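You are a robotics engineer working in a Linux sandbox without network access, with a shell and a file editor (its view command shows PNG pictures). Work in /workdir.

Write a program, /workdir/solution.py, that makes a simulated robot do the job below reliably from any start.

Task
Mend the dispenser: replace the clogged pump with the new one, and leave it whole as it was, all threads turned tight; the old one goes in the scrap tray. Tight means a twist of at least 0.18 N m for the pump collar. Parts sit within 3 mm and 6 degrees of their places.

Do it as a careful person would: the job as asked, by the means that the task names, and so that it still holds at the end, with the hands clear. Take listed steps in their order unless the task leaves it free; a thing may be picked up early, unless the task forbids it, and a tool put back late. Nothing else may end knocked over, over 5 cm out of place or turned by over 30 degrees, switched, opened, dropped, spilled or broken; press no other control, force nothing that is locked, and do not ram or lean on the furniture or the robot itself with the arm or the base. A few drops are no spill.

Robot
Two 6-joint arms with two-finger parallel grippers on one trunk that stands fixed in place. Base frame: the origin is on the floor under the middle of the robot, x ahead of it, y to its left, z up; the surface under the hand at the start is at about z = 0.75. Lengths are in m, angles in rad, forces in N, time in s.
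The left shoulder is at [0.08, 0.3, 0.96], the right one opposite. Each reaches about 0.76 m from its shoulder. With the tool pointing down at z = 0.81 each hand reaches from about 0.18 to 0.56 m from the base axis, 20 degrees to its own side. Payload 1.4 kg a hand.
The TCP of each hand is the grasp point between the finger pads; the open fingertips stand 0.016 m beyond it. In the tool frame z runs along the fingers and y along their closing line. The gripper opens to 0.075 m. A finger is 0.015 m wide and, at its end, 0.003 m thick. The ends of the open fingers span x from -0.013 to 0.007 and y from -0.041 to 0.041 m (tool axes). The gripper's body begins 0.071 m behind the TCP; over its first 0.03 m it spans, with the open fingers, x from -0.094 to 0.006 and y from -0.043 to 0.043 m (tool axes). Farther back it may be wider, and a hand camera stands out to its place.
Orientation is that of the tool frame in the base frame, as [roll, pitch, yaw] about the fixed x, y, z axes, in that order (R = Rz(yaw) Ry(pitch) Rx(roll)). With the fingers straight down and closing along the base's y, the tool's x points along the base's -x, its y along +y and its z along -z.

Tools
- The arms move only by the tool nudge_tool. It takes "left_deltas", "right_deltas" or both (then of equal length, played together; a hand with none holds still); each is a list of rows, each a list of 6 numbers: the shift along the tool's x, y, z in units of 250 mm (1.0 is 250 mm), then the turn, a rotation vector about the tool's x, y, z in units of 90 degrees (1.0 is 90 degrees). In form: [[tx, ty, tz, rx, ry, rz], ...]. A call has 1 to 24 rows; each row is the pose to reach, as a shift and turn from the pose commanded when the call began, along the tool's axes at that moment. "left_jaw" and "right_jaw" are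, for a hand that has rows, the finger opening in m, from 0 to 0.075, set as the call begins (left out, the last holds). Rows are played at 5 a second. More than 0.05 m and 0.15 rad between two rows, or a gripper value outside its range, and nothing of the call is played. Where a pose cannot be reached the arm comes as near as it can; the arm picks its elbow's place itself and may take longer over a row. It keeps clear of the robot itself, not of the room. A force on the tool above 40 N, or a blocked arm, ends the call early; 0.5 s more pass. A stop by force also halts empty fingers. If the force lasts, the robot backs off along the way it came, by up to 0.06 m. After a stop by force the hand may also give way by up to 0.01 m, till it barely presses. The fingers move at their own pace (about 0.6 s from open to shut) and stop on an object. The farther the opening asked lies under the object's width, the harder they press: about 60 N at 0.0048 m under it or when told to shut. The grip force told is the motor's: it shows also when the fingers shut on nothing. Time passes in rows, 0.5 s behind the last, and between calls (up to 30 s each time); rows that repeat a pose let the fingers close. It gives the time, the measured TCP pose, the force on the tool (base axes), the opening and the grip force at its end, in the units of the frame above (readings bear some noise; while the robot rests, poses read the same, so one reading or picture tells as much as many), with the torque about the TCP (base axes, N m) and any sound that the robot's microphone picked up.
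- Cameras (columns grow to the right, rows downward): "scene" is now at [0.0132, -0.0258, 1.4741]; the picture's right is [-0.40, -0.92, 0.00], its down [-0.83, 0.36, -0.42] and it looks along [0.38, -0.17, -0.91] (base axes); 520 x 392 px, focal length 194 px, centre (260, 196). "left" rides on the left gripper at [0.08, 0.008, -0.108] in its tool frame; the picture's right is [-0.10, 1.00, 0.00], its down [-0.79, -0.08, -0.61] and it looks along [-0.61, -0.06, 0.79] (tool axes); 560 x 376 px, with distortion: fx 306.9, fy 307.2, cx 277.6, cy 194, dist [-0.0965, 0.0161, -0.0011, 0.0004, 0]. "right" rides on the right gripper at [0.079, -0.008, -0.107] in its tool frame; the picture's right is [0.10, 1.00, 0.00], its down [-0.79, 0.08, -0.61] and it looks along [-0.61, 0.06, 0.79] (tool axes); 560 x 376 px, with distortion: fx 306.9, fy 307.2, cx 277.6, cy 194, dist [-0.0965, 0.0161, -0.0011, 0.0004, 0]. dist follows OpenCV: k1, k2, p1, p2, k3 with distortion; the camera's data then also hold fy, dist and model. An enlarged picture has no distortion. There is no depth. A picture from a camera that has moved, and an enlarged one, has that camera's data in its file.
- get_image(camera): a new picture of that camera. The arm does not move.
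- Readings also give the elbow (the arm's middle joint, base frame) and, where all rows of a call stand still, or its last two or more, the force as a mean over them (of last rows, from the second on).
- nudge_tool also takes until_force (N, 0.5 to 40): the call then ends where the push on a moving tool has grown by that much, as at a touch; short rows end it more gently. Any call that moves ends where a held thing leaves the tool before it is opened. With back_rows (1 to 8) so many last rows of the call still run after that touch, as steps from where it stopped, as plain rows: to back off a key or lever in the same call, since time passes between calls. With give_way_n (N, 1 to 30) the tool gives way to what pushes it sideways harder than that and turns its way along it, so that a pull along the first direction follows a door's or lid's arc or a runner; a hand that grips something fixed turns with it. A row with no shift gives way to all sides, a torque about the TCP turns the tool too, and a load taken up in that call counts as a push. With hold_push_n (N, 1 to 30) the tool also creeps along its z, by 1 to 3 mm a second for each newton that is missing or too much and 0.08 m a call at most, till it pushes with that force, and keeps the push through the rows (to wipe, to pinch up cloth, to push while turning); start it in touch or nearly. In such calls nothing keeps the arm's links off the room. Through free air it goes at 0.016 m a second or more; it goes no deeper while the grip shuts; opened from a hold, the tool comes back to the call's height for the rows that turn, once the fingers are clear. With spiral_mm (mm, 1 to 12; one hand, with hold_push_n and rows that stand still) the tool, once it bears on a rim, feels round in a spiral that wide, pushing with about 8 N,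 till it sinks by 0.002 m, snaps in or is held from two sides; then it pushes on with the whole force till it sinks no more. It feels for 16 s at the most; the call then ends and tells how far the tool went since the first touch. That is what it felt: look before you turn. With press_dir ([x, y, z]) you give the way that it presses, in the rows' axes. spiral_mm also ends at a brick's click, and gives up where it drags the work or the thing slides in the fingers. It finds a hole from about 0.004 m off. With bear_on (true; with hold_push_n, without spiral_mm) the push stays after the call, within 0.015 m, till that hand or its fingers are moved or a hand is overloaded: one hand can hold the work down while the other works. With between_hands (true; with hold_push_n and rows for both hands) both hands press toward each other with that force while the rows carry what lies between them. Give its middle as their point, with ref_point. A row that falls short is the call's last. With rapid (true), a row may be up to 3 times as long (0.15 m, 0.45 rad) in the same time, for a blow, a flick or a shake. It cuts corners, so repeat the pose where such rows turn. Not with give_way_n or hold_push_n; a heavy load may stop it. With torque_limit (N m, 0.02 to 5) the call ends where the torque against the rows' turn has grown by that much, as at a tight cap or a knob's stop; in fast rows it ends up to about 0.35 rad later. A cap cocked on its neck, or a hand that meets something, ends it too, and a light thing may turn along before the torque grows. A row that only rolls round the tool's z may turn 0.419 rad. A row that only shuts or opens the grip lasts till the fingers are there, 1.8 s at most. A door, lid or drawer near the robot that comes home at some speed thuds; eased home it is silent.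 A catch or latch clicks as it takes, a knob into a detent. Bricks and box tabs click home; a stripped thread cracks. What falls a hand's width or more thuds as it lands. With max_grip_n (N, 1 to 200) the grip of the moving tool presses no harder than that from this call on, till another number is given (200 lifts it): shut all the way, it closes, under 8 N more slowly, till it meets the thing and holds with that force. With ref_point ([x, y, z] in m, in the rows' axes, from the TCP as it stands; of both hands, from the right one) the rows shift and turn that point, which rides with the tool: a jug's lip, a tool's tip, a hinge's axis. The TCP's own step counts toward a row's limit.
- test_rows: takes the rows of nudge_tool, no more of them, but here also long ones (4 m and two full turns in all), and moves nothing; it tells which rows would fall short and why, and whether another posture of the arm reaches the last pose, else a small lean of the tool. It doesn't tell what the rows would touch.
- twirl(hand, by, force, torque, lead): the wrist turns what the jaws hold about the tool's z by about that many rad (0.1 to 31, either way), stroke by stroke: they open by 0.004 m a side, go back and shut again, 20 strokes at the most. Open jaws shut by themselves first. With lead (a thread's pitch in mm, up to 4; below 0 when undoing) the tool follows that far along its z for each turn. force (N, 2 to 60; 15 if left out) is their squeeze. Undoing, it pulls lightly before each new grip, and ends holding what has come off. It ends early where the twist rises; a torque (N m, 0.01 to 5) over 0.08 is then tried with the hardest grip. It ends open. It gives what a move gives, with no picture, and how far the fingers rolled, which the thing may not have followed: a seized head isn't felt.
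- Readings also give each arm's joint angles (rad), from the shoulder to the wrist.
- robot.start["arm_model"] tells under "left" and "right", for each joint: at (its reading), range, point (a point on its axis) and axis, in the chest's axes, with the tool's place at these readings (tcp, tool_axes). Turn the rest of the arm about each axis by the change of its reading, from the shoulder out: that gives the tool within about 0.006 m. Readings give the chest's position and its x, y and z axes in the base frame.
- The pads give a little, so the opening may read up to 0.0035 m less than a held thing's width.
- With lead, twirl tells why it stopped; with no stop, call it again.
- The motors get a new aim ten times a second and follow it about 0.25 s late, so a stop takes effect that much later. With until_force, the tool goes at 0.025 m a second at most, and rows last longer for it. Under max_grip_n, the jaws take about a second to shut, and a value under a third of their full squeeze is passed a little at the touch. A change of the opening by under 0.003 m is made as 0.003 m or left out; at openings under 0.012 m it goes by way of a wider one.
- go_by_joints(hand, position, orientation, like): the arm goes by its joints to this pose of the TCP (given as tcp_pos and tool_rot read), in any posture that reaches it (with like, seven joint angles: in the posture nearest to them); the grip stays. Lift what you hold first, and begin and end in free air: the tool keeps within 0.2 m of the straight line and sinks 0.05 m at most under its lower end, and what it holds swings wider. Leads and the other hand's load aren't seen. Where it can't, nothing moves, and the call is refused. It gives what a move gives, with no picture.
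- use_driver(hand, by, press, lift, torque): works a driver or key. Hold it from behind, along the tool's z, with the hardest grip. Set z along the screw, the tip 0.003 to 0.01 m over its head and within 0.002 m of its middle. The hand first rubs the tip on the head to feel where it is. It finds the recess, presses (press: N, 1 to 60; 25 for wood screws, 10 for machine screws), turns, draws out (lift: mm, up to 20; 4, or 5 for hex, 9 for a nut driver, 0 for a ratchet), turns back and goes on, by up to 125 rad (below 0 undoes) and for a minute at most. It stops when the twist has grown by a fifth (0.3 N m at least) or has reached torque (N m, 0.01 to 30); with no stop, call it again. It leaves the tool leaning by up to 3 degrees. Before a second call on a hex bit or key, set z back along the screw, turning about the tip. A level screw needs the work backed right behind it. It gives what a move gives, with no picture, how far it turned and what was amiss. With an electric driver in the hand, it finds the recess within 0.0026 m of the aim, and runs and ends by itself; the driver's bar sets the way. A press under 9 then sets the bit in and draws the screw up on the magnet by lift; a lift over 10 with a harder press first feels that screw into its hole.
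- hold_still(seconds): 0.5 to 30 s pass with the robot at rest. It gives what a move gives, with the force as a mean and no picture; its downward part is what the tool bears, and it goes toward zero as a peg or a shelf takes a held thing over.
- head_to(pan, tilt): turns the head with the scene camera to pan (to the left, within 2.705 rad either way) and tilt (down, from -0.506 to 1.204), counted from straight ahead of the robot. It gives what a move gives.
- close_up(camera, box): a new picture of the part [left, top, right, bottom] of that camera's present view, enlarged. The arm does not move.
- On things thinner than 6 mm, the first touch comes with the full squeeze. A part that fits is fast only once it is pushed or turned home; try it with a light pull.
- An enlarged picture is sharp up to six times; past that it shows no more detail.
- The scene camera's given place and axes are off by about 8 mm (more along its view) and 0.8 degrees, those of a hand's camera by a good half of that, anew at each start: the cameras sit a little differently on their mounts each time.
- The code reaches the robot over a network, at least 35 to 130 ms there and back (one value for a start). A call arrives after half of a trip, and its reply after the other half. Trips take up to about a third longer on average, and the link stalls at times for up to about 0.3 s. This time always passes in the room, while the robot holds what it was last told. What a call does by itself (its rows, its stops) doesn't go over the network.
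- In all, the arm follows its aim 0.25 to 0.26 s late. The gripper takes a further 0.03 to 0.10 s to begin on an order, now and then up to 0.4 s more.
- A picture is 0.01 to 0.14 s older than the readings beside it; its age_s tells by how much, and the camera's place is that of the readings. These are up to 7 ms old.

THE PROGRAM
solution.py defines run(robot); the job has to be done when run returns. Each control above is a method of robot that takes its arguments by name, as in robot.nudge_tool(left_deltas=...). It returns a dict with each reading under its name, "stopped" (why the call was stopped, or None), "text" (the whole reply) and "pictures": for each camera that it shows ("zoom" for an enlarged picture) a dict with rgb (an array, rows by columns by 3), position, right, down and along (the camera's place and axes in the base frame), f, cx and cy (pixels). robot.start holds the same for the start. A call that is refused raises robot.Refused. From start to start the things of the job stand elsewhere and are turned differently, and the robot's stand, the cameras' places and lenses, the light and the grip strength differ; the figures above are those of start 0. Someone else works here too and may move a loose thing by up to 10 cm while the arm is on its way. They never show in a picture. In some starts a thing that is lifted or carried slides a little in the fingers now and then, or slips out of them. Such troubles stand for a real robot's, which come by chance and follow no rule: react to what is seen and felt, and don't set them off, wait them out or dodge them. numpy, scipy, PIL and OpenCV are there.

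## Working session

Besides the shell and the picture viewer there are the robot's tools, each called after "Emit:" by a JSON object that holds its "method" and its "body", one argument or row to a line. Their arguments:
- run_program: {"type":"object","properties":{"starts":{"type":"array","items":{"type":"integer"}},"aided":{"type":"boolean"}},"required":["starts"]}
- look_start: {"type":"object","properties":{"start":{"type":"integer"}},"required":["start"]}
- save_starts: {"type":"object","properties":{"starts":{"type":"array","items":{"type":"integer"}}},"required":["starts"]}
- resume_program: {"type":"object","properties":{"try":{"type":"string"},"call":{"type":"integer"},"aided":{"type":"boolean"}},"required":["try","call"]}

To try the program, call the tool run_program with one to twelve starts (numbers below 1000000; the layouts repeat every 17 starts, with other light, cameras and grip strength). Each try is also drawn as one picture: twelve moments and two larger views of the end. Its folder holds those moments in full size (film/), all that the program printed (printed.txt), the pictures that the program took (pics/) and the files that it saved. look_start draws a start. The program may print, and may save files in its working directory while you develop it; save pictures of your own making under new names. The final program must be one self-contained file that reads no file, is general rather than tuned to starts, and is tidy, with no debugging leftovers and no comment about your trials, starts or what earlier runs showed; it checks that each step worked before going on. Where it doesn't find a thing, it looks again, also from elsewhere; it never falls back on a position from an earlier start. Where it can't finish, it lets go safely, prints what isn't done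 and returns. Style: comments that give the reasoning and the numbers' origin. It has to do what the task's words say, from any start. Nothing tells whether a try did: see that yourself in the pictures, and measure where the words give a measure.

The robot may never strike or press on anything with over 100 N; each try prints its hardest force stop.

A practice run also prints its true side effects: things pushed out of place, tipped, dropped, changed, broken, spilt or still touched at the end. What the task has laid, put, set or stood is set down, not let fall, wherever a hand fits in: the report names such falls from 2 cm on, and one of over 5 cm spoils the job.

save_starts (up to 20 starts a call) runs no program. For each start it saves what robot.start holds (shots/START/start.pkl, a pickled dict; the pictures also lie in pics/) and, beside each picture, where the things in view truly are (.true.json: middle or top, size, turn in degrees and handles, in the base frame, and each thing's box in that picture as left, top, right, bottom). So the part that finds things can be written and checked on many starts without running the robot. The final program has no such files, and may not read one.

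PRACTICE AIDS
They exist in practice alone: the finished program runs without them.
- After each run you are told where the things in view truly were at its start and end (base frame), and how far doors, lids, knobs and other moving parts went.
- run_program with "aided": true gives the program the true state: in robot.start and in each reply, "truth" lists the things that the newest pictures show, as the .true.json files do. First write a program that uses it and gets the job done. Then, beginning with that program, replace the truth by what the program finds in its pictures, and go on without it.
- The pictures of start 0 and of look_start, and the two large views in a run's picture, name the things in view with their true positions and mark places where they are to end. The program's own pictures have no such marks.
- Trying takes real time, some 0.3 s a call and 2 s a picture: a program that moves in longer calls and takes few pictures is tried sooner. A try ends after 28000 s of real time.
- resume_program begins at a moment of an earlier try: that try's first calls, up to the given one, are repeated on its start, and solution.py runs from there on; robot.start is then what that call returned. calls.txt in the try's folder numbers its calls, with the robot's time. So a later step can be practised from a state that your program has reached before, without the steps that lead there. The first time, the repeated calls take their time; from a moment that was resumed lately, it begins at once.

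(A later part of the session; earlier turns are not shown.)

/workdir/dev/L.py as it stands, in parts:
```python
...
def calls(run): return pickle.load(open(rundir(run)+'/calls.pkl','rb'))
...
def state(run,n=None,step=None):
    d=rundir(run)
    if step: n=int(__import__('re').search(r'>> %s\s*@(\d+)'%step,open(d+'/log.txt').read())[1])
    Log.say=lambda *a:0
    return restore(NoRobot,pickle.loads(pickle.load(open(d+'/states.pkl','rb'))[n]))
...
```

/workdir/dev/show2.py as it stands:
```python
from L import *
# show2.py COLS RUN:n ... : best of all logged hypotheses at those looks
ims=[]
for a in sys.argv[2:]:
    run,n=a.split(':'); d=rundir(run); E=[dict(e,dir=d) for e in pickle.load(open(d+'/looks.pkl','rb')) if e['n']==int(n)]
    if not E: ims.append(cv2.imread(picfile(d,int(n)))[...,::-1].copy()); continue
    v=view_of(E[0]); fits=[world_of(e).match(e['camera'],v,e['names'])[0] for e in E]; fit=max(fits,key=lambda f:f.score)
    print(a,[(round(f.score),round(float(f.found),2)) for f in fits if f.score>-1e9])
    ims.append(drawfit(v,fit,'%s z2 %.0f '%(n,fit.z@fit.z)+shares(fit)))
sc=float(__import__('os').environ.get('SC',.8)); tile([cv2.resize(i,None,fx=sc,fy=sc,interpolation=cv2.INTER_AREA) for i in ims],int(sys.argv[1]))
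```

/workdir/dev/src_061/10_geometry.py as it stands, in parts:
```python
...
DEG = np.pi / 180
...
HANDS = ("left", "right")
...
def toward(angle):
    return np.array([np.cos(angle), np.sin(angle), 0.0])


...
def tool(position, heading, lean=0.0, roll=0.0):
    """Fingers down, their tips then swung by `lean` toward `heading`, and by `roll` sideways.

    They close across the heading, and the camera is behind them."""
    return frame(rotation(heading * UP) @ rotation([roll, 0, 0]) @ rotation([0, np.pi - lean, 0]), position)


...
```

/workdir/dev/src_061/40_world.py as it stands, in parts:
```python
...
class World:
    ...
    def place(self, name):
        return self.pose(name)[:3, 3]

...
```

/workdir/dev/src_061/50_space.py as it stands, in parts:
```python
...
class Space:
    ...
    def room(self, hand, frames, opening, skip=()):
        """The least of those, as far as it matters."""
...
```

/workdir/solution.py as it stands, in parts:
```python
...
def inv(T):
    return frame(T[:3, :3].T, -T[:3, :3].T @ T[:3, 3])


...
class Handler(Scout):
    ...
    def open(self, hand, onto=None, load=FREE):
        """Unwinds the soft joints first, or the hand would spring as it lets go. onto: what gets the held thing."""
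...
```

```bash
cd /workdir/dev; cat > /tmp/a.py <<'EOF'
from L import *
C=calls('061_start126')
conv=lambda kw:{k:(np.array(v).tolist() if 'deltas' in k else v) for k,v in kw.items()}
c245,c246=conv(C[244][1]),conv(C[245][1])
open('/workdir/solution.py','w').write(f'''
import numpy as np
from scipy.spatial.transform import Rotation as R
def F(r):
    T=np.eye(4); T[:3,3]=np.array(r[:3])*.25; T[:3,:3]=R.from_rotvec(np.array(r[3:])*np.pi/2).as_matrix(); return T
def row(T): return [*(T[:3,3]/.25),*(R.from_matrix(T[:3,:3]).as_rotvec()/(np.pi/2))]
def show(r):
    t={{x['name']:x for x in r.get('truth',[])}}
    print(r['t'],r['left_tcp_pos'],r['left_contact_force'],r['left_moment'],r['left_width'],r['stopped'],[(n,t[n]['centre'],t[n]['foot_top_z'],t[n]['yaw'],t[n]['tilt']) for n in('pump collar','hand wash dispenser') if n in t])
def run(robot):
    show(robot.nudge_tool(**{c245!r}))
    rows={c246['left_deltas']!r}; last=np.eye(4)
    for k in range(0,24,4):
        r=robot.nudge_tool(left_deltas=[row(np.linalg.inv(last)@F(x)) for x in rows[k:k+4]]); last=F(rows[k+3])
        show(r); show(robot.get_image(camera='left')); robot.get_image(camera='right')
        if r['stopped']: break
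''')
EOF
PYTHONPATH=.:$PYTHONPATH python3 /tmp/a.py; sed -n 243,247p ../runs/061_start126/calls.txt | cut -c1-150
```

```text
243 342.4 s nudge_tool
244 342.4 s close_up
245 343.8 s nudge_tool
246 350.2 s nudge_tool
247 351.0 s nudge_tool
```

Emit:
{"method": "resume_program", "body": {
  "try": "061_start126",
  "call": 244,
  "aided": true
}}

```text
start 126: the program crashed; ended at 345 s after 3 calls; force stops 0; side effects: disp bottle is still touched; disp collar is still touched; picture: runs/062_start126/film.png
truly, at the start (base frame, m): hand wash dispenser middle [0.3, 0.167, 0.81], turned -66.0 degrees; new pump middle [0.397, 0.393, 0.826], turned -59.0 degrees; pump head middle [0.296, 0.165, 0.904], turned -66.0 degrees; pump collar middle [0.3, 0.167, 0.867], turned -66.0 degrees; dust cover middle [0.3, 0.167, 0.884], turned -66.0 degrees; disp scrap top [0.347, -0.179, 0.754], turned -85.0 degrees; green spares tray middle [0.397, 0.393, 0.793], turned -59.0 degrees; scrap tray middle [0.347, -0.179, 0.759], turned -85.0 degrees; leaflet middle [0.648, 0.222, 0.883], turned -92.0 degrees; crumpled wet wipe middle [0.594, -0.176, 0.762], its own corners [[0.528, -0.137, 0.778], [0.56, -0.213, 0.753], [0.63, -0.23, 0.77], [0.619, -0.133, 0.753]], 54% lying open; fresh wet wipe middle [0.64, -0.291, 0.76], its own corners [[0.564, -0.272, 0.76], [0.565, -0.31, 0.76], [0.715, -0.31, 0.76], [0.714, -0.272, 0.76]], 65% lying open; pack of wet wipes middle [0.64, -0.292, 0.759]; plastic basket middle [0.673, -0.243, 0.788], turned -90.0 degrees; dish cloth middle [0.543, -0.592, 0.751], its own corners [[0.448, -0.493, 0.751], [0.443, -0.681, 0.751], [0.631, -0.688, 0.751], [0.637, -0.5, 0.751]], 100% lying open; folded wet wipe middle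 [0.708, -0.17, 0.755], its own corners [[0.675, -0.132, 0.753], [0.674, -0.132, 0.753], [0.675, -0.133, 0.754], [0.676, -0.132, 0.754]], 27% lying open; elbow rub bottle middle [0.801, 0.171, 0.815], turned -94.0 degrees
truly, at the end (base frame, m): hand wash dispenser middle [0.394, 0.172, 0.811], turned -71.0 degrees; new pump middle [0.397, 0.393, 0.826], turned -59.0 degrees; pump head middle [0.414, 0.275, 0.761], turned -56.0 degrees; pump collar middle [0.395, 0.171, 0.881], turned -48.0 degrees; clogged pump middle [0.394, 0.171, 0.839], turned -71.0 degrees; green spares tray middle [0.397, 0.393, 0.793], turned -59.0 degrees; leaflet middle [0.648, 0.222, 0.883], turned -92.0 degrees; scrap tray middle [0.347, -0.179, 0.759], turned -85.0 degrees; crumpled wet wipe middle [0.594, -0.176, 0.762], its own corners [[0.528, -0.137, 0.778], [0.56, -0.213, 0.753], [0.63, -0.23, 0.77], [0.619, -0.133, 0.753]], 54% lying open
truly, parts that move: spray bottle trigger turns from 0 (shut) to 20 (open) degrees: -0 at the start, -0 to -0 on the way, -0 at the end; foot talc flip lid turns from 0 (shut) to 150 (open) degrees: -0 at the start, -0 to -0 on the way, -0 at the end
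343.6 [0.3949, 0.1702, 0.8838] [-0.4, -0.5, -0.4] [-0.03, -0.36, 0.02] 0.0363 None [('pump collar', [0.394, 0.172, 0.877], [0.866, 0.887], -73.0, 0), ('hand wash dispenser', [0.394, 0.172, 0.811], [0.75, 0.871], -71.0, 0)]
345.1 [0.3944, 0.1688, 0.888] [3.7, -0.5, 0.1] [0.04, 0.03, -0.04] 0.0363 None [('pump collar', [0.395, 0.171, 0.881], [0.871, 0.892], -48.0, 0), ('hand wash dispenser', [0.394, 0.172, 0.811], [0.75, 0.871], -71.0, 0)]
Traceback (most recent call last):
  File "solution.py", line 15, in run
    show(r); show(robot.get_image(camera='left')); robot.get_image(camera='right')
             ~~~~^^^^^^^^^^^^^^^^^^^^^^^^^^^^^^^^
  File "solution.py", line 9, in show
    print(r['t'],r['left_tcp_pos'],r['left_contact_force'],r['left_moment'],r['left_width'],r['stopped'],[(n,t[n]['centre'],t[n]['foot_top_z'],t[n]['yaw'],t[n]['tilt']) for n in('pump collar','hand wash dispenser') if n in t])
          ~^^^^^
KeyError: 't'
```

```bash
cd /workdir; sed -i "s/show(r); show(robot.get_image(camera='left')); robot.get_image(camera='right')/show(r); robot.get_image(camera='left'); robot.get_image(camera='right')/" solution.py
```

```text
(no output)
```

Emit:
{"method": "resume_program", "body": {
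  "try": "061_start126",
  "call": 244,
  "aided": true
}}

```text
start 126: the program ran to its end; ended at 353 s after 19 calls; force stops 0; side effects: disp bottle is still touched; disp collar is still touched; picture: runs/063_start126/film.png
truly, at the start (base frame, m): hand wash dispenser middle [0.3, 0.167, 0.81], turned -66.0 degrees; new pump middle [0.397, 0.393, 0.826], turned -59.0 degrees; pump head middle [0.296, 0.165, 0.904], turned -66.0 degrees; pump collar middle [0.3, 0.167, 0.867], turned -66.0 degrees; dust cover middle [0.3, 0.167, 0.884], turned -66.0 degrees; disp scrap top [0.347, -0.179, 0.754], turned -85.0 degrees; green spares tray middle [0.397, 0.393, 0.793], turned -59.0 degrees; scrap tray middle [0.347, -0.179, 0.759], turned -85.0 degrees; leaflet middle [0.648, 0.222, 0.883], turned -92.0 degrees; crumpled wet wipe middle [0.594, -0.176, 0.762], its own corners [[0.528, -0.137, 0.778], [0.56, -0.213, 0.753], [0.63, -0.23, 0.77], [0.619, -0.133, 0.753]], 54% lying open; fresh wet wipe middle [0.64, -0.291, 0.76], its own corners [[0.564, -0.272, 0.76], [0.565, -0.31, 0.76], [0.715, -0.31, 0.76], [0.714, -0.272, 0.76]], 65% lying open; pack of wet wipes middle [0.64, -0.292, 0.759]; plastic basket middle [0.673, -0.243, 0.788], turned -90.0 degrees; dish cloth middle [0.543, -0.592, 0.751], its own corners [[0.448, -0.493, 0.751], [0.443, -0.681, 0.751], [0.631, -0.688, 0.751], [0.637, -0.5, 0.751]], 100% lying open; folded wet wipe middle [0.708, -0.17, 0.755], its own corners [[0.675, -0.132, 0.753], [0.674, -0.132, 0.753], [0.675, -0.133, 0.754], [0.676, -0.132, 0.754]], 27% lying open; elbow rub bottle middle [0.801, 0.171, 0.815], turned -94.0 degrees
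truly, at the end (base frame, m): hand wash dispenser middle [0.394, 0.172, 0.81], turned -71.0 degrees; new pump middle [0.397, 0.393, 0.826], turned -59.0 degrees; pump head middle [0.414, 0.275, 0.761], turned -56.0 degrees; pump collar middle [0.394, 0.173, 0.879], turned 81.0 degrees; dust cover middle [0.262, 0.459, 0.789], turned -15.0 degrees; clogged pump middle [0.394, 0.172, 0.839], turned -71.0 degrees; green spares tray middle [0.397, 0.393, 0.793], turned -59.0 degrees; leaflet middle [0.648, 0.222, 0.883], turned -92.0 degrees; scrap tray middle [0.347, -0.179, 0.759], turned -85.0 degrees; crumpled wet wipe middle [0.594, -0.176, 0.762], its own corners [[0.528, -0.137, 0.778], [0.56, -0.213, 0.753], [0.63, -0.23, 0.77], [0.619, -0.133, 0.753]], 54% lying open
343.6 [0.3948, 0.1705, 0.8836] [0.2, -1.9, 0.4] [-0.01, -0.34, 0.01] 0.0363 None [('pump collar', [0.394, 0.172, 0.877], [0.866, 0.887], -73.0, 0), ('hand wash dispenser', [0.394, 0.172, 0.811], [0.75, 0.871], -71.0, 0)]
344.9 [0.3937, 0.1703, 0.8877] [-3.0, 1.4, -1.5] [0.0, -0.07, -0.03] 0.0363 None [('pump collar', [0.395, 0.17, 0.881], [0.87, 0.892], -49.0, 1), ('hand wash dispenser', [0.394, 0.172, 0.811], [0.75, 0.871], -71.0, 0)]
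346.4 [0.393, 0.17, 0.8875] [-2.3, 1.0, 0.5] [0.0, -0.04, 0.02] 0.0363 None [('pump collar', [0.395, 0.171, 0.881], [0.87, 0.892], -23.0, 1), ('hand wash dispenser', [0.394, 0.172, 0.811], [0.75, 0.871], -71.0, 0)]
347.9 [0.3914, 0.1691, 0.884] [-0.4, 0.0, 0.3] [0.02, 0.0, -0.03] 0.0363 None [('pump collar', [0.394, 0.171, 0.877], [0.866, 0.888], 3.0, 1), ('hand wash dispenser', [0.394, 0.172, 0.811], [0.75, 0.871], -71.0, 0)]
349.4 [0.3908, 0.1682, 0.8848] [3.1, -1.4, -0.5] [0.01, 0.06, -0.01] 0.0363 None [('pump collar', [0.394, 0.172, 0.878], [0.867, 0.889], 29.0, 1), ('hand wash dispenser', [0.394, 0.172, 0.811], [0.75, 0.871], -71.0, 0)]
351.0 [0.3915, 0.1668, 0.8853] [3.7, -0.6, -0.6] [-0.02, 0.03, 0.01] 0.0363 None [('pump collar', [0.394, 0.171, 0.878], [0.868, 0.889], 54.0, 1), ('hand wash dispenser', [0.394, 0.172, 0.811], [0.75, 0.871], -71.0, 0)]
352.6 [0.3924, 0.1667, 0.8862] [3.0, -2.3, -0.6] [0.03, 0.02, -0.03] 0.0363 None [('pump collar', [0.394, 0.173, 0.879], [0.868, 0.89], 81.0, 1), ('hand wash dispenser', [0.394, 0.172, 0.81], [0.75, 0.871], -71.0, 0)]
```

```bash
cd /workdir; grep -E '>>|!!|heard|stopped|    =' runs/061_start124/log.txt | cut -c1-200 | sed -n '18,75p'; awk '/^ #(54[0-9]|55[0-9]|56[0-9]|57[0-9]|58[0-9]) look/' runs/061_start124/log.txt | cut -c1-120 | uniq -c | head -50
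```

```text
    = cover est [369.4, 161.7, 923.9] yaw 36 tilt 0.6
>> park left @88 t129
>> set_down left @88 t129
>> take_off head @103 t146
>> find_nozzle  @103 t146
    = head est [371.3, 160.8, 893.0] yaw -146 tilt 0.0
    = bottle est [371.2, 160.9, 750.0] yaw 36 tilt 0.0
    = head est [371.0, 161.7, 920.2] yaw -145 tilt 0.6
>> park left @122 t167
>> set_down left @122 t167
>> take_off collar @137 t184
>> unscrew  @137 t184
    = collar est [376.4, 154.7, 915.9] yaw 36 tilt 1.5
>> park left @231 t347
>> set_down left @231 t347
>> scrap_old_pump  @249 t376
>> release  @250 t380
>> fetch old pump @254 t386
>> put_on new pump @297 t443
>> steady  @297 t443
    = bottle est [369.8, 160.5, 750.0] yaw 41 tilt 0.0
>> fetch new pump @316 t467
>> way_on new pump @333 t486
>> sits_right new pump @372 t524
    = new pump est [370.6, 158.9, 771.9] yaw -10 tilt 0.2
>> put_on collar @376 t524
>> fetch collar @376 t524
>> way_on collar @390 t540
>> screw_on  @430 t578
>> sits_right collar @581 t765
    = collar est [372.6, 157.7, 856.8] yaw -9 tilt 0.0
>> put_on head @585 t765
>> fetch head @585 t765
>> find_nozzle  @585 t765
>> withdraw  @588 t772
!! TROUBLE the head is not where it was [('fit', 1756), ('put_on', 2233), ('fetch', 2186), ('find_nozzle', 1964), ('close_looks', 1939), ('must_see', 1316)]
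>> survey  @599 t793
>> locate scene head @608 t796
    = head est [357.2, 274.6, -1000.0] yaw -95 tilt 0.0
>> locate right head @612 t803
    = head est [357.2, 274.6, -1000.0] yaw -95 tilt 0.0
>> locate right head @615 t805
    = head est [357.2, 274.6, -1000.0] yaw -95 tilt 0.0
>> locate right head @618 t808
    = head est [357.2, 274.6, -1000.0] yaw -95 tilt 0.0
>> locate scene head @620 t814
    = head est [357.2, 274.6, -1000.0] yaw -95 tilt 0.0
>> withdraw  @622 t814
!! TROUBLE the head is not to be seen []
>> survey  @624 t816
>> locate right head @635 t825
    = head est [357.2, 274.6, -1000.0] yaw -95 tilt 0.0
>> locate right head @638 t832
    = head est [357.2, 274.6, -1000.0] yaw -95 tilt 0.0
>> locate right head @641 t840
    = head est [357.2, 274.6, -1000.0] yaw -95 tilt 0.0
>> locate scene head @643 t846
    = head est [357.2, 274.6, -1000.0] yaw -95 tilt 0.0
      1  #550 look left x1.5 z2 0 bottle 0.74/22 collar 0.86/42 new pump 0.84/23
      1  #564 look left x1.5 z2 0 bottle 0.74/23 collar 0.83/41 new pump 0.82/22
      1  #582 look left x1.5 z2 0 bottle 0.81/26 collar 0.91/42 new pump 0.95/22
      1  #583 look left x1.5 z2 0 bottle 0.79/26 collar 0.92/42 new pump 0.72/14
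      1  #583 look left x1.5 z2 0 bottle 0.79/25 collar 0.33/3 new pump 0.79/16
      1  #583 look left x1.5 z2 0 bottle 0.78/25 collar 0.35/0 new pump 0.60/5
      1  #584 look right x1.7 z2 0 bottle 0.59/14 collar 0.96/15 new pump 1.00/13
      1  #584 look right x1.7 z2 0 bottle 0.53/13 collar 0.96/15 new pump 1.00/13
      1  #584 look right x1.7 z2 0 bottle 0.52/13 collar 0.96/15 new pump 1.00/13
      1  #585 look right x1.6 z2 0 bottle 0.57/14 collar 0.96/16 new pump 1.00/13
      1  #585 look right x1.6 z2 0 bottle 0.57/14 collar 0.52/5 new pump 1.00/10
      1  #585 look right x1.6 z2 0 bottle 0.58/15 collar 0.44/3 new pump 1.00/6
      1  #587 look left x2.0 z2 0 head 0.09/-21
      1  #587 look left x2.0 z2 1 head 0.10/-21
      1  #587 look left x2.0 z2 0 head 0.08/-22
      1  #588 look left x1.8 z2 0 head 0.12/-18
      1  #588 look left x1.8 z2 1 head 0.16/-16
      1  #588 look left x1.8 z2 19 head 0.27/-2
```

```bash
cd /workdir/dev; cat raw.py; grep -E '^ #(59[0-9]|6[0-4][0-9]) ' ../runs/061_start124/log.txt | cut -c1-100 | awk '{print $1,$2,$3,$4}' | uniq -c | tr '\n' ';' | cut -c1-2500; sed -n '596,645p' ../runs/061_start124/calls.txt | tr '\n' ';'
```

```text
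# raw.py COLS SCALE RUN:n ... : raw pictures
import sys,pickle,glob,cv2,numpy as np
def pf(run,n):
    d=sorted(glob.glob(f'/workdir/runs/{run}*'))[0]
    C=pickle.load(open(d+'/calls.pkl','rb')); ns=[i+1 for i,c in enumerate(C) if c[0] in('get_image','close_up')]
    F=sorted((f for f in glob.glob(d+'/pics/*.png') if '/000_' not in f),key=lambda f:int(f.split('/')[-1].split('_')[0]))
    k=min(range(len(ns)),key=lambda i:abs(ns[i]-n-.1)); return F[k],ns[k]
ims=[];sc=float(sys.argv[2]);cols=int(sys.argv[1])
for a in sys.argv[3:]:
    run,n=a.split(':'); f,n=pf(run,int(n)); im=cv2.imread(f); im=(255*(im/255.)**.7).astype(np.uint8); im=cv2.resize(im,None,fx=sc,fy=sc,interpolation=cv2.INTER_AREA)
    cv2.putText(im,'%s:%d %s'%(run[-8:],n,f.split('_')[-1][:-4]),(3,im.shape[0]-5),0,.38,(0,255,255),1,cv2.LINE_AA); ims.append(im)
h=max(i.shape[0] for i in ims);w=max(i.shape[1] for i in ims)
W=np.zeros((h*((len(ims)+cols-1)//cols),w*cols,3),np.uint8)
for k,i in enumerate(ims): W[h*(k//cols):h*(k//cols)+i.shape[0],w*(k%cols):w*(k%cols)+i.shape[1]]=i
cv2.imwrite('/workdir/m.png',W)
      1 #590 t776 nudge l;      1 #591 t778 nudge l;      1 #592 t780 nudge r;      1 #593 t781 nudge r;      1 #595 t784 nudge r;      1 #597 t786 nudge r;      1 #598 t792 nudge r;      1 #599 t793 nudge r;      1 #600 t794 nudge l;      1 #601 t795 nudge r;      1 #602 t796 head_ l;      1 #605 look scene x3.8;      1 #606 look scene x3.8;      1 #607 look scene x3.8;      2 #608 look scene x3.8;      2 #610 look scene x3.8;      1 #611 t803 nudge r;      1 #613 look right x2.8;      1 #614 t805 nudge r;      1 #616 look right x2.8;      1 #617 t808 nudge r;      1 #619 t809 nudge l;      1 #620 t814 nudge r;      2 #622 look scene x3.8;      1 #623 t816 nudge l;      1 #624 t816 nudge r;      1 #625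 t817 nudge l;      1 #626 t818 nudge r;      1 #627 t819 head_ l;      1 #630 look scene x3.8;      1 #631 look scene x3.8;      1 #632 look scene x3.8;      1 #633 look scene x3.8;      1 #634 t825 nudge r;     48 #636 look right x2.8;      1 #637 t832 nudge r;     48 #639 look right x2.8;      1 #640 t840 nudge r;      1 #642 t841 nudge l;      1 #643 t846 nudge r;     96 #645 look scene x3.8;      1 #646 t855 nudge l;      1 #647 t856 nudge r;      1 #648 t857 nudge l;      1 #649 t858 nudge r;
596 783.6 s test_rows;597 785.9 s nudge_tool;598 791.9 s nudge_tool;599 793.3 s nudge_tool;600 794.1 s nudge_tool;601 795.0 s nudge_tool;602 796.1 s head_to;603 796.2 s get_image;604 796.4 s close_up;605 796.5 s close_up;606 796.9 s close_up;607 797.1 s close_up;608 797.4 s close_up;609 797.8 s close_up;610 798.0 s close_up;611 802.8 s nudge_tool;612 802.9 s get_image;613 803.1 s close_up;614 804.8 s nudge_tool;615 805.0 s get_image;616 805.2 s close_up;617 808.2 s nudge_tool;618 808.4 s get_image;619 809.3 s nudge_tool;620 814.1 s nudge_tool;621 814.4 s close_up;622 814.5 s close_up;623 815.5 s nudge_tool;624 816.4 s nudge_tool;625 817.2 s nudge_tool;626 818.1 s nudge_tool;627 819.2 s head_to;628 819.4 s get_image;629 819.5 s close_up;630 819.6 s close_up;631 819.9 s close_up;632 820.1 s close_up;633 820.4 s close_up;634 825.1 s nudge_tool;635 825.2 s get_image;636 825.9 s close_up;637 832.0 s nudge_tool;638 832.1 s get_image;639 832.8 s close_up;640 839.9 s nudge_tool;641 840.0 s get_image;642 841.0 s nudge_tool;643 845.8 s nudge_tool;644 847.8 s close_up;645 848.0 s close_up;
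```

```bash
cd /workdir/dev; python3 raw.py 3 0.8 061_start124:604 061_start124:610 061_start124:612 061_start124:615 061_start124:618 061_start124:635 061_start124:638 061_start124:641 061_start124:645
```

```text
(no output)
```

View /workdir/m.png

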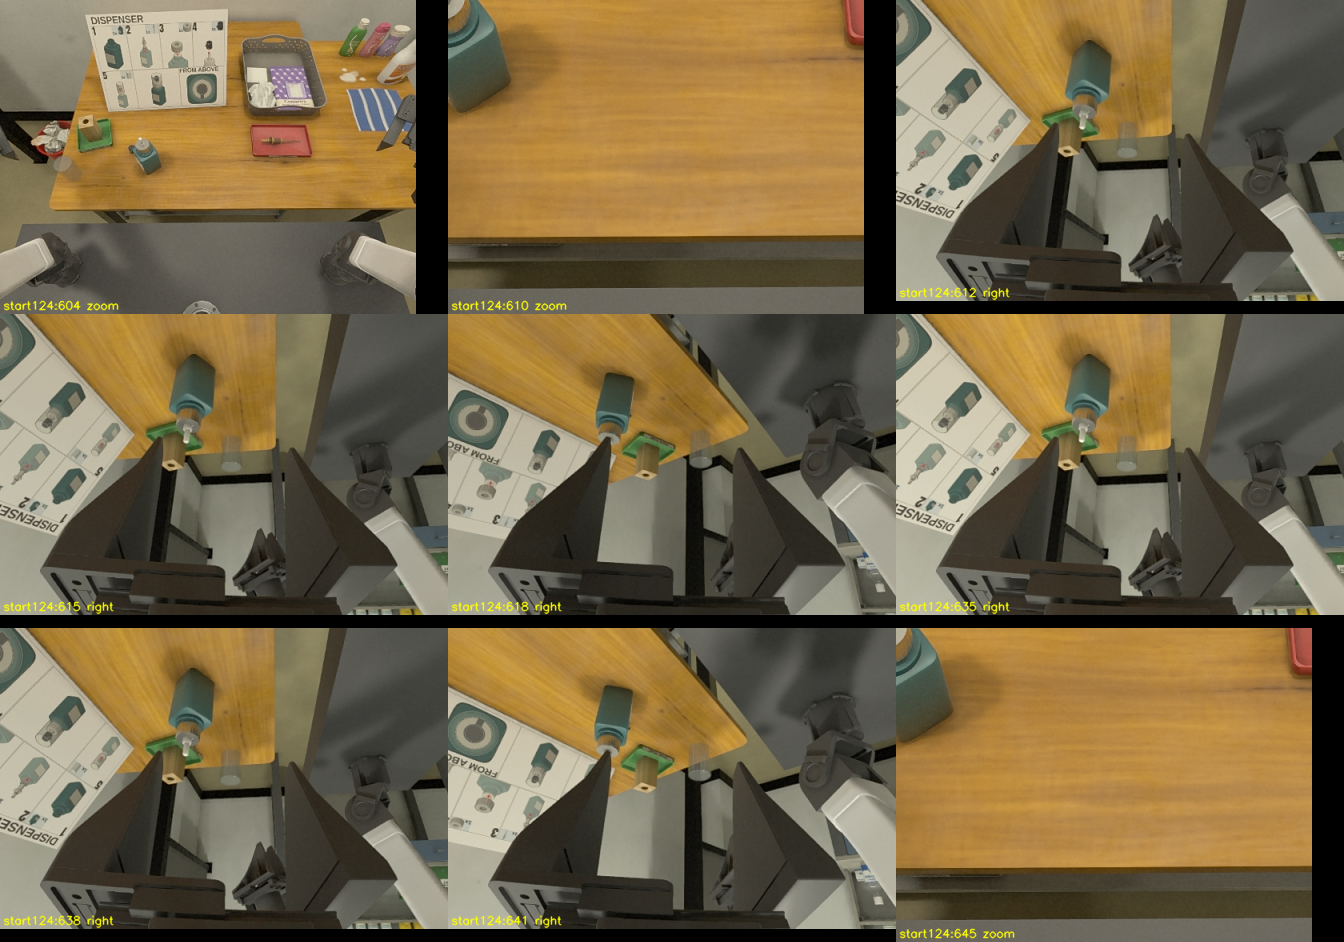

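```bash
cd /workdir/dev; cat > /tmp/a.py <<'EOF'
from L import *
m=state('061_start124',612); w=m.world; place=w.place('head'); print(place)
for hand in HANDS:
  for distance,lean,z in ((0.11, 0,1.05), (0.2, 15,1.05), (0.3, 25,1.05),(0.05,-10,1.05),(0.08,0,1.0),(0.11,12,1.0),(0.0,0,1.05),(0.1,15,1.05)):
    print(hand,distance,lean,z,[int(1e3*m.space.room(hand,[tool([*(place - distance * toward(h))[:2], z], h, lean * DEG)],.075)) for h in np.arange(0,360,30)*DEG])
print(w.mounts['left'])
EOF
PYTHONPATH=.:$PYTHONPATH python3 /tmp/a.py; sed -n '/^class Chain/,/def line/p' ../src/10_geometry.py; sed -n '/^class View/,/^class/p' ../src/30_vision.py | head -50; grep -n "def hides" -A16 ../src/20_shapes.py
```

```text
[ 0.36  0.27 -1.  ]
left 0.11 0 1.05 [-36, -33, -33, -40, -86, -186, -253, -153, -57, -37, -33, -34]
left 0.2 15 1.05 [-28, -39, -75, -285, -291, -341, -385, -324, -289, -147, -57, -36]
left 0.3 25 1.05 [-703, -142, -233, -306, -307, -352, -390, -335, -302, -273, -156, -175]
left 0.05 -10 1.05 [-109, -92, -57, -18, -24, -155, -241, -113, -4, -31, -70, -100]
left 0.08 0 1.0 [7, 7, 7, 6, -61, -173, -246, -137, -22, 6, 7, 7]
left 0.11 12 1.0 [23, 18, 6, -8, -101, -206, -273, -172, -66, -3, 11, 20]
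left 0.0 0 1.05 [-56, -52, -44, -36, -33, -145, -239, -101, -34, -38, -46, -54]
left 0.1 15 1.05 [6, -1, -32, -110, -304, -361, -398, -366, -183, -81, -13, 2]
right 0.11 0 1.05 [-208, -124, -179, -150, -334, -729, -614, -470, -387, -298, -222, -213]
right 0.2 15 1.05 [-168, -123, -86, -126, -657, -697, -572, -521, -522, -451, -303, -257]
right 0.3 25 1.05 [-767, -819, 25, 6, -794, -630, -598, -646, -628, -511, -451, -878]
right 0.05 -10 1.05 [-234, -250, -260, -193, -273, -747, -619, -438, -327, -289, -164, -176]
right 0.08 0 1.0 [-199, -129, -172, -129, -283, -738, -607, -448, -352, -253, -189, -209]
right 0.11 12 1.0 [-115, -138, -62, -138, -304, -677, -562, -517, -392, -355, -274, -223]
right 0.0 0 1.05 [-249, -266, -274, -277, -234, -767, -638, -453, -316, -214, -209, -227]
right 0.1 15 1.05 [-144, -154, -88, -157, -433, -685, -569, -530, -438, -362, -286, -169]
[[-0.1  -0.79 -0.61  0.08]
 [ 1.   -0.07 -0.06  0.01]
 [ 0.01 -0.61  0.79 -0.11]
 [ 0.    0.    0.    1.  ]]
class Chain:
    """One arm's six joints, from the model in robot.start."""

    JOINTS = [0, 1, 3, 4, 5, 6]  # the third of the seven that are told is fixed
    STIFFNESS = np.array([75, 75, 75, 10, 10, 10.0])  # N m / rad: the joints' torque over their lag

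    def __init__(self, model, chest):
        pick = lambda key: np.array(model[key], float)[self.JOINTS]
        self.zero, self.limits = pick("at"), pick("range")
        self.points = pick("point") + chest
        self.axes = pick("axis") / norm(pick("axis"))[:, None]
        self.tcp = frame(square_up(np.array(model["tool_axes"]).T), np.array(model["tcp"]) + chest)
        self.base = self.points[0]

    def forward(self, q):
        """Tool frame, joint places and the Jacobian about the TCP."""
        T, points, axes = np.eye(4), [], []
        for point, axis, turn in zip(self.points, self.axes, q - self.zero):
            points.append(apply(T, point))
            axes.append(T[:3, :3] @ axis)
            R = rotation(axis * turn)
            T = T @ frame(R, point - R @ point)
        T, points, axes = T @ self.tcp, np.array(points), np.array(axes)
        return T, points, np.vstack([np.cross(axes, T[:3, 3] - points).T, axes.T])

    def solve(self, goal, q=None):
        """Joint angles for a tool frame, and by how much (m) they miss it."""
        if q is None:  # begin with the shoulder facing the wrist and the wrist at the goal's lean
            swing = bearing(apply(goal, [-0.05, 0, -0.2]) - self.base)
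            heading, lean, _ = angles_of(goal)
            turn = wrap(heading - swing)
            q = self.zero + [-swing, 0, 0, -lean * np.cos(turn), 0, turn * np.cos(lean)]
        lever = np.repeat([1, 0.2], 3)  # turns count at about the hand's length
        for _ in range(40):
            T, _, J = self.forward(q)
            miss = lever * np.r_[goal[:3, 3] - T[:3, 3], rotation_vector(goal[:3, :3] @ T[:3, :3].T)]
            J = lever[:, None] * J
            step = np.linalg.solve(J.T @ J + 1e-4 * np.eye(6), J.T @ miss)
            last, q = q, np.clip(q + step * min(1, 0.4 / (np.abs(step).max() + 1e-9)), *self.limits.T)
            if np.abs(q - last).max() < 5e-4:
                break
        return q, norm(miss)

    def ease(self, q, miss):
        """How far (rad) the joints stay from their ends, and the elbow from all but straight."""
        return min((q - self.limits[:, 0]).min(), (self.limits[:, 1] - q).min(), q[2] - 0.55) - 10 * miss

    def softness(self, goal):
        """How far (m) the tool gives way up or down for each newton."""
        levers = self.forward(self.solve(goal)[0])[2][2]
        return levers @ (levers / self.STIFFNESS)

    def ahead(self, position):
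        """The heading that points away from the shoulder: there the wrist's roll is at its middle."""
        return bearing(np.asarray(position)[:2] - self.base[:2])

    def line(self, a, b, pace):
class View:
    """A picture without distortion, and the camera frame that was told with it."""

    def __init__(self, picture):
        rgb = np.ascontiguousarray(picture["rgb"])
        self.f = picture["f"]
        self.centre = np.array([picture["cx"], picture["cy"]]) - 0.5  # told from the pixel's corner
        self.size = np.array(rgb.shape[1::-1])
        if "dist" in picture:
            matrix = lambda fy: np.array([[self.f, 0, self.centre[0]], [0, fy, self.centre[1]], [0, 0, 1]])
            maps = cv2.initUndistortRectifyMap(matrix(picture["fy"]), np.array(picture["dist"], float), None,
                                               matrix(self.f), rgb.shape[1::-1], cv2.CV_32FC1)
            rgb = cv2.remap(rgb, *maps, cv2.INTER_CUBIC, borderMode=cv2.BORDER_REPLICATE)
        self.rgb = rgb
        self.smooth = cv2.GaussianBlur(rgb.astype(np.float32), (0, 0), 0.7)
        self.told = frame(square_up(np.c_[picture["right"], picture["down"], picture["along"]]), picture["position"])
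        self.half = cv2.GaussianBlur(cv2.resize(rgb, None, fx=0.5, fy=0.5, interpolation=cv2.INTER_AREA)
                                     .astype(np.float32), (0, 0), 0.6)
        self.slopes = [cv2.Sobel(self.half, -1, *d) / 8 / (self.half.mean(2, keepdims=True) + 25)
                       for d in ((1, 0), (0, 1))]
        self.maps = {}

    def pixels(self, points):
        return self.centre + self.f * points[..., :2] / np.maximum(points[..., 2:], 1e-3)

    def holds(self, pixels, margin=2):
        return ((pixels >= margin) & (pixels < self.size - 1 - margin)).all(-1)

    def colours(self, pixels):
        pixels = pixels.astype(np.float32)
        return cv2.remap(self.smooth, pixels[..., 0], pixels[..., 1], cv2.INTER_LINEAR,
                         borderMode=cv2.BORDER_REPLICATE)

    def edge_map(self, colour, way):
        """At half size: how well an edge with its outward normal at way * 22.5 degrees suits each pixel."""
        way = way if colour else way % 8
        if (colour, way) not in self.maps:
            (gx, gy), (c, s, _) = self.slopes, toward(way * np.pi / 8)
            edge = np.maximum(norm(c * gx + s * gy) - 1.2 * norm(c * gy - s * gx), 0)
            edge = edge / (edge + 0.05)
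            if colour:
                if colour not in self.maps:
                    self.maps[colour] = likeness(colour, self.half).astype(np.float32)
                beside = lambda k: cv2.warpAffine(self.maps[colour], np.float32([[1, 0, -k * c], [0, 1, -k * s]]),
                                                  edge.shape[::-1], borderMode=cv2.BORDER_REPLICATE)
                edge = 1.5 * edge * (0.15 + 0.85 * beside(-1.5)) * (1 - 0.7 * beside(1.5))
            edge = cv2.GaussianBlur(cv2.dilate(edge.astype(np.float32), np.ones((2, 2), np.uint8)), (0, 0), 0.7)
            self.maps[colour, way] = edge - 0.6 * cv2.blur(edge, (13, 13))  # clutter counts for less
        return self.maps[colour, way]

37:    def hides(self, eye, points, margin):
38-        """Which points it hides from the eye, when shrunk by the margin."""
39-        rays = points - eye
40-        near = norm(np.cross(rays, self.middle - eye)) < (self.radius + abs(margin)) * norm(rays)
41-        slope = rays[near] @ self.faces[:, :3].T
42-        with np.errstate(divide="ignore", invalid="ignore"):
43-            t = -(self.faces[:, :3] @ eye + self.faces[:, 3] + margin) / slope
44-        enter = np.where(slope < 0, t, 0).max(1, initial=0)
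45-        near[near] = enter < np.where(slope > 0, t, 1).min(1, initial=1)
46-        return near
47-
48-
49-def lattice(*axes):
50-    return np.stack(np.meshgrid(*axes, indexing="ij"), -1)
51-
52-
53-def ring(z, half_x, half_y, radius, n=8):
```

```bash
cd /workdir; grep -E '>>|!!|heard|stopped|    =' runs/061_start122/log.txt | cut -c1-200 | sed -n '1,24p'; awk '/^ #(1[7-9]|2[0-9]|3[0-9]) /' runs/061_start122/log.txt | cut -c1-170 | uniq | head -50; grep -n "hidden(" src/*.py; grep -n "way_up" src/*.py
```

```text
>> survey  @2 t3
>> locate scene scrap @7 t9
    = scrap est [473.4, -379.6, 750.0] yaw 104 tilt 0.0
>> locate scene spares @10 t9
    = spares est [560.0, 205.5, 750.0] yaw 26 tilt 0.0
>> locate scene bottle @13 t9
    = bottle est [438.2, -125.7, 750.0] yaw -43 tilt 0.0
    = bottle est [435.0, -125.4, 750.0] yaw -43 tilt 0.0
    = spares est [551.9, 210.9, 750.0] yaw 26 tilt 0.0
    = scrap est [469.9, -374.9, 750.0] yaw 105 tilt 0.0
>> take_off cover @19 t31
>> steady  @19 t31
>> carry_bottle  @19 t31
>> withdraw  @32 t60
!! TROUBLE the jaws read 0 mm on the bottle [('strip', 1723), ('take_off', 1973), ('steady', 1900), ('carry_to', 1880), ('carry_bottle', 1873), ('take_bottle', 1865), ('take', 1566), ('shut', 1571)]
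>> survey  @41 t73
>> locate left bottle @51 t82
    = bottle est [455.4, -103.3, 750.0] yaw -68 tilt 0.0
    = bottle est [455.4, -103.3, 750.0] yaw -68 tilt 0.0
    = spares est [551.1, 210.7, 750.0] yaw 26 tilt 0.0
    = scrap est [470.3, -373.5, 750.0] yaw 105 tilt 0.0
>> take_off cover @55 t91
>> steady  @55 t91
>> carry_bottle  @55 t91
 #17 t27 nudge l 13x[-96.3, -294.0, 67.6, 20.8, -4.7, 39.9] {'left_jaw': 0.024} p [507.0, 224.4, 980.3] F [-0.9, 0.1, -0.7] Mz 0.0 w 23.6 g 0 
 #18 look left x1.9 z2 5 spares 1.00/46 new pump 0.91/57
 #19 t31 nudge l 13x[242.2, 118.6, -157.9, -19.4, 3.1, -41.6]  p [261.8, 420.7, 1000.0] F [1.8, 1.4, -0.8] Mz 0.0 w 23.6 g 0 
 #20 t43 nudge r 21x[62.2, 249.4, 93.6, -50.2, -25.3, -59.8] {'right_jaw': 0.075} p [370.7, -195.9, 891.1] F [1.0, -0.4, -0.1] Mz 0.04 w 75.0 g 0 
 #21 look right x1.2 z2 1 bottle 0.49/8 old pump 0.88/7 collar 0.76/11 head 0.74/14 cover 0.60/10
 #21 look right x1.2 z2 1 bottle 0.46/7 old pump 0.88/7 collar 0.83/13 head 0.74/13 cover 0.57/9
 #21 look right x1.2 z2 2 bottle 0.61/16 old pump 0.88/7 collar 0.89/14 head 0.71/13 cover 0.63/12
 #22 t47 nudge r 8x[25.8, -13.6, 64.0, -9.4, -22.3, 0.0] {'right_jaw': 0.075} p [410.6, -177.7, 839.6] F [-0.4, 1.5, 1.7] Mz -0.04 w 75.0 g 0 
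 #23 look right x1.0 z2 2 bottle 0.36/0 old pump 0.80/2 collar 0.76/6 head 0.73/11 cover 0.62/10
 #23 look right x1.0 z2 1 bottle 0.45/6 old pump 0.80/2 collar 0.65/4 head 0.70/10 cover 0.59/11
 #23 look right x1.0 z2 1 bottle 0.57/12 old pump 1.00/2 collar 0.64/4 head 0.61/7 cover 0.91/20
 #24 t50 nudge r 7x[-7.7, -11.5, 14.8, -10.9, 12.0, -3.7]  p [430.3, -171.3, 839.7] F [-0.2, 0.9, -0.6] Mz -0.02 w 75.0 g 0 
 #25 look right x1.3 z2 1 bottle 0.47/18 old pump 0.58/3 collar 0.67/8 head 0.54/1 cover 0.50/4
 #25 look right x1.3 z2 5 bottle 0.54/25 old pump 0.54/2 collar 0.66/9 head 0.25/0 cover 0.52/5
 #25 look right x1.3 z2 1 bottle 0.73/36 old pump 0.38/0 collar 0.52/6 head 0.73/3 cover 0.02/-4
 #26 t52 nudge r 1x[5.2, 0.1, -7.2, 0.2, 0.8, 0.4]  p [429.5, -174.4, 842.9] F [0.2, -0.1, -0.9] Mz -0.02 w 75.0 g 0 
 #27 t53 nudge r 2x[0.7, 0.2, 7.5, 0.0, 0.3, 0.7]  p [431.9, -170.0, 842.0] F [0.4, -0.9, 0.6] Mz 0.05 w 75.0 g 0 
 #28 t54 nudge r 3x[1.8, 0.5, 12.6, 0.1, 0.3, 0.2]  p [432.8, -160.6, 834.1] F [-2.3, 0.7, 1.5] Mz 0.02 w 75.0 g 0 
 #29 t56 nudge r 3x[-2.0, -2.0, 11.2, 0.4, -0.3, -0.2]  p [439.1, -150.2, 832.1] F [-0.8, 0.1, 1.0] Mz 0.06 w 75.0 g 0 
 #30 look right x1.1 z2 1 bottle 0.67/30 old pump 0.50/1 collar 0.63/7 head 0.25/-1 cover 0.53/4
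 #31 t57 nudge r 1x[1.6, 0.2, -0.1, -0.2, 0.1, -0.0]  p [438.6, -150.4, 830.9] F [0.1, -0.8, -0.4] Mz 0.03 w 75.0 g 0 
 #32 t60 nudge r 1x[0.0, 0.0, 0.0, 0.0, 0.0, 0.0] {'max_grip_n': 40, 'right_jaw': 0.0} p [439.2, -150.8, 828.6] F [-0.7, 0.1, 0.6] Mz 0.0 w 0.0 g 4 
 #33 t60 nudge l 1x[0.5, 0.0, 0.1, 0.0, 0.0, 0.0]  p [261.8, 420.8, 999.7] F [1.3, 0.5, 1.5] Mz 0.0 w 23.6 g 0 
 #34 t61 nudge r 1x[0.1, 0.1, -0.5, 0.2, 0.0, 0.1]  p [439.2, -150.8, 828.6] F [0.1, -0.7, -0.5] Mz 0.03 w 0.0 g 4 
 #35 t62 nudge r 1x[0.0, 0.0, 0.0, 0.0, 0.0, 0.0] {'right_jaw': 0.075} p [438.7, -150.7, 828.3] F [-0.2, -0.4, -1.4] Mz 0.03 w 75.0 g 0 
 #37 t64 nudge r 6x[0.0, 1.4, -39.6, -0.0, -0.2, 0.2]  p [424.7, -183.6, 842.4] F [1.6, 0.9, -0.9] Mz 0.02 w 75.0 g 0 
 #39 t66 nudge r 8x[-53.7, 4.0, -22.9, 0.1, 0.1, 0.1]  p [424.0, -183.0, 901.1] F [1.2, -0.3, -1.0] Mz 0.0 w 75.0 g 0 
src/50_space.py:39:    def hidden(self, camera, bulk, margin=0.0):
src/50_space.py:59:        return rgb, table, self.hidden(camera, bulk, 0.01)
src/50_space.py:72:        ends = np.array([self.hidden(camera, [(lathe((z, 24), (z + 1, 24)), T)]) for z in (0, 77)])
src/50_space.py:101:                shadow = free & self.hidden(camera, bulk_at(name, T))
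src/80_handler.py:110:        T, lift, options = self.world.pose(name), self.way_up(name), []
src/80_handler.py:200:    def way_up(self, name):
src/80_handler.py:212:        self.move(hand, start, shift(z=self.way_up(self.world.held(hand))) @ start, load=self.weight(hand), pace=0.01)
```

```bash
cd /workdir/dev; grep -E '^ #1[345] look' ../runs/061_start122/log.txt | cut -c1-130;  SC=0.8 PYTHONPATH=.:$PYTHONPATH python3 show2.py 3 061_start122:14 061_start122:21 061_start122:23 061_start122:25 061_start122:30 061_start122:52
```

```text
 #13 look scene x3.9 z2 0 spares 0.25/-9 new pump 0.87/35
 #13 look scene x3.9 z2 0 spares 0.32/-7 new pump 0.87/35
 #13 look scene x3.9 z2 4 spares 0.80/51 new pump 0.87/33
 #13 look scene x3.9 z2 2 spares 0.80/51 new pump 0.87/33
 #13 look scene x3.9 z2 8 spares 0.79/50 new pump 0.87/33
 #13 look scene x3.9 z2 0 spares 0.30/-8 new pump 0.84/32
 #13 look scene x3.9 z2 13 spares 0.24/-11 new pump 0.75/28
 #13 look scene x3.9 z2 13 spares 0.30/-8 new pump 0.75/27
 #13 look scene x3.9 z2 15 spares 0.67/31 new pump 0.77/29
 #13 look scene x3.9 z2 14 spares 0.73/35 new pump 0.78/29
 #13 look scene x3.9 z2 19 spares 0.53/20 new pump 0.80/31
 #13 look scene x3.9 z2 13 spares 0.25/-10 new pump 0.76/29
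 #13 look scene x3.9 z2 10 spares 0.15/-16 new pump 0.53/5
 #13 look scene x3.9 z2 3 spares 0.25/-9 new pump 0.34/-3
 #13 look scene x3.9 z2 12 spares 0.25/-3 new pump 0.32/-3
 #13 look scene x3.9 z2 12 spares 0.26/-3 new pump 0.40/0
 #13 look scene x3.9 z2 16 spares 0.25/-9 new pump 0.38/0
 #13 look scene x3.9 z2 6 spares 0.15/-15 new pump 0.49/4
061_start122:21 [(51, 0.63), (51, 0.62), (63, 0.69)]
061_start122:23 [(29, 0.53), (34, 0.55), (47, 0.67)]
061_start122:25 [(35, 0.51), (40, 0.54), (41, 0.6)]
061_start122:30 [(44, 0.62)]
```

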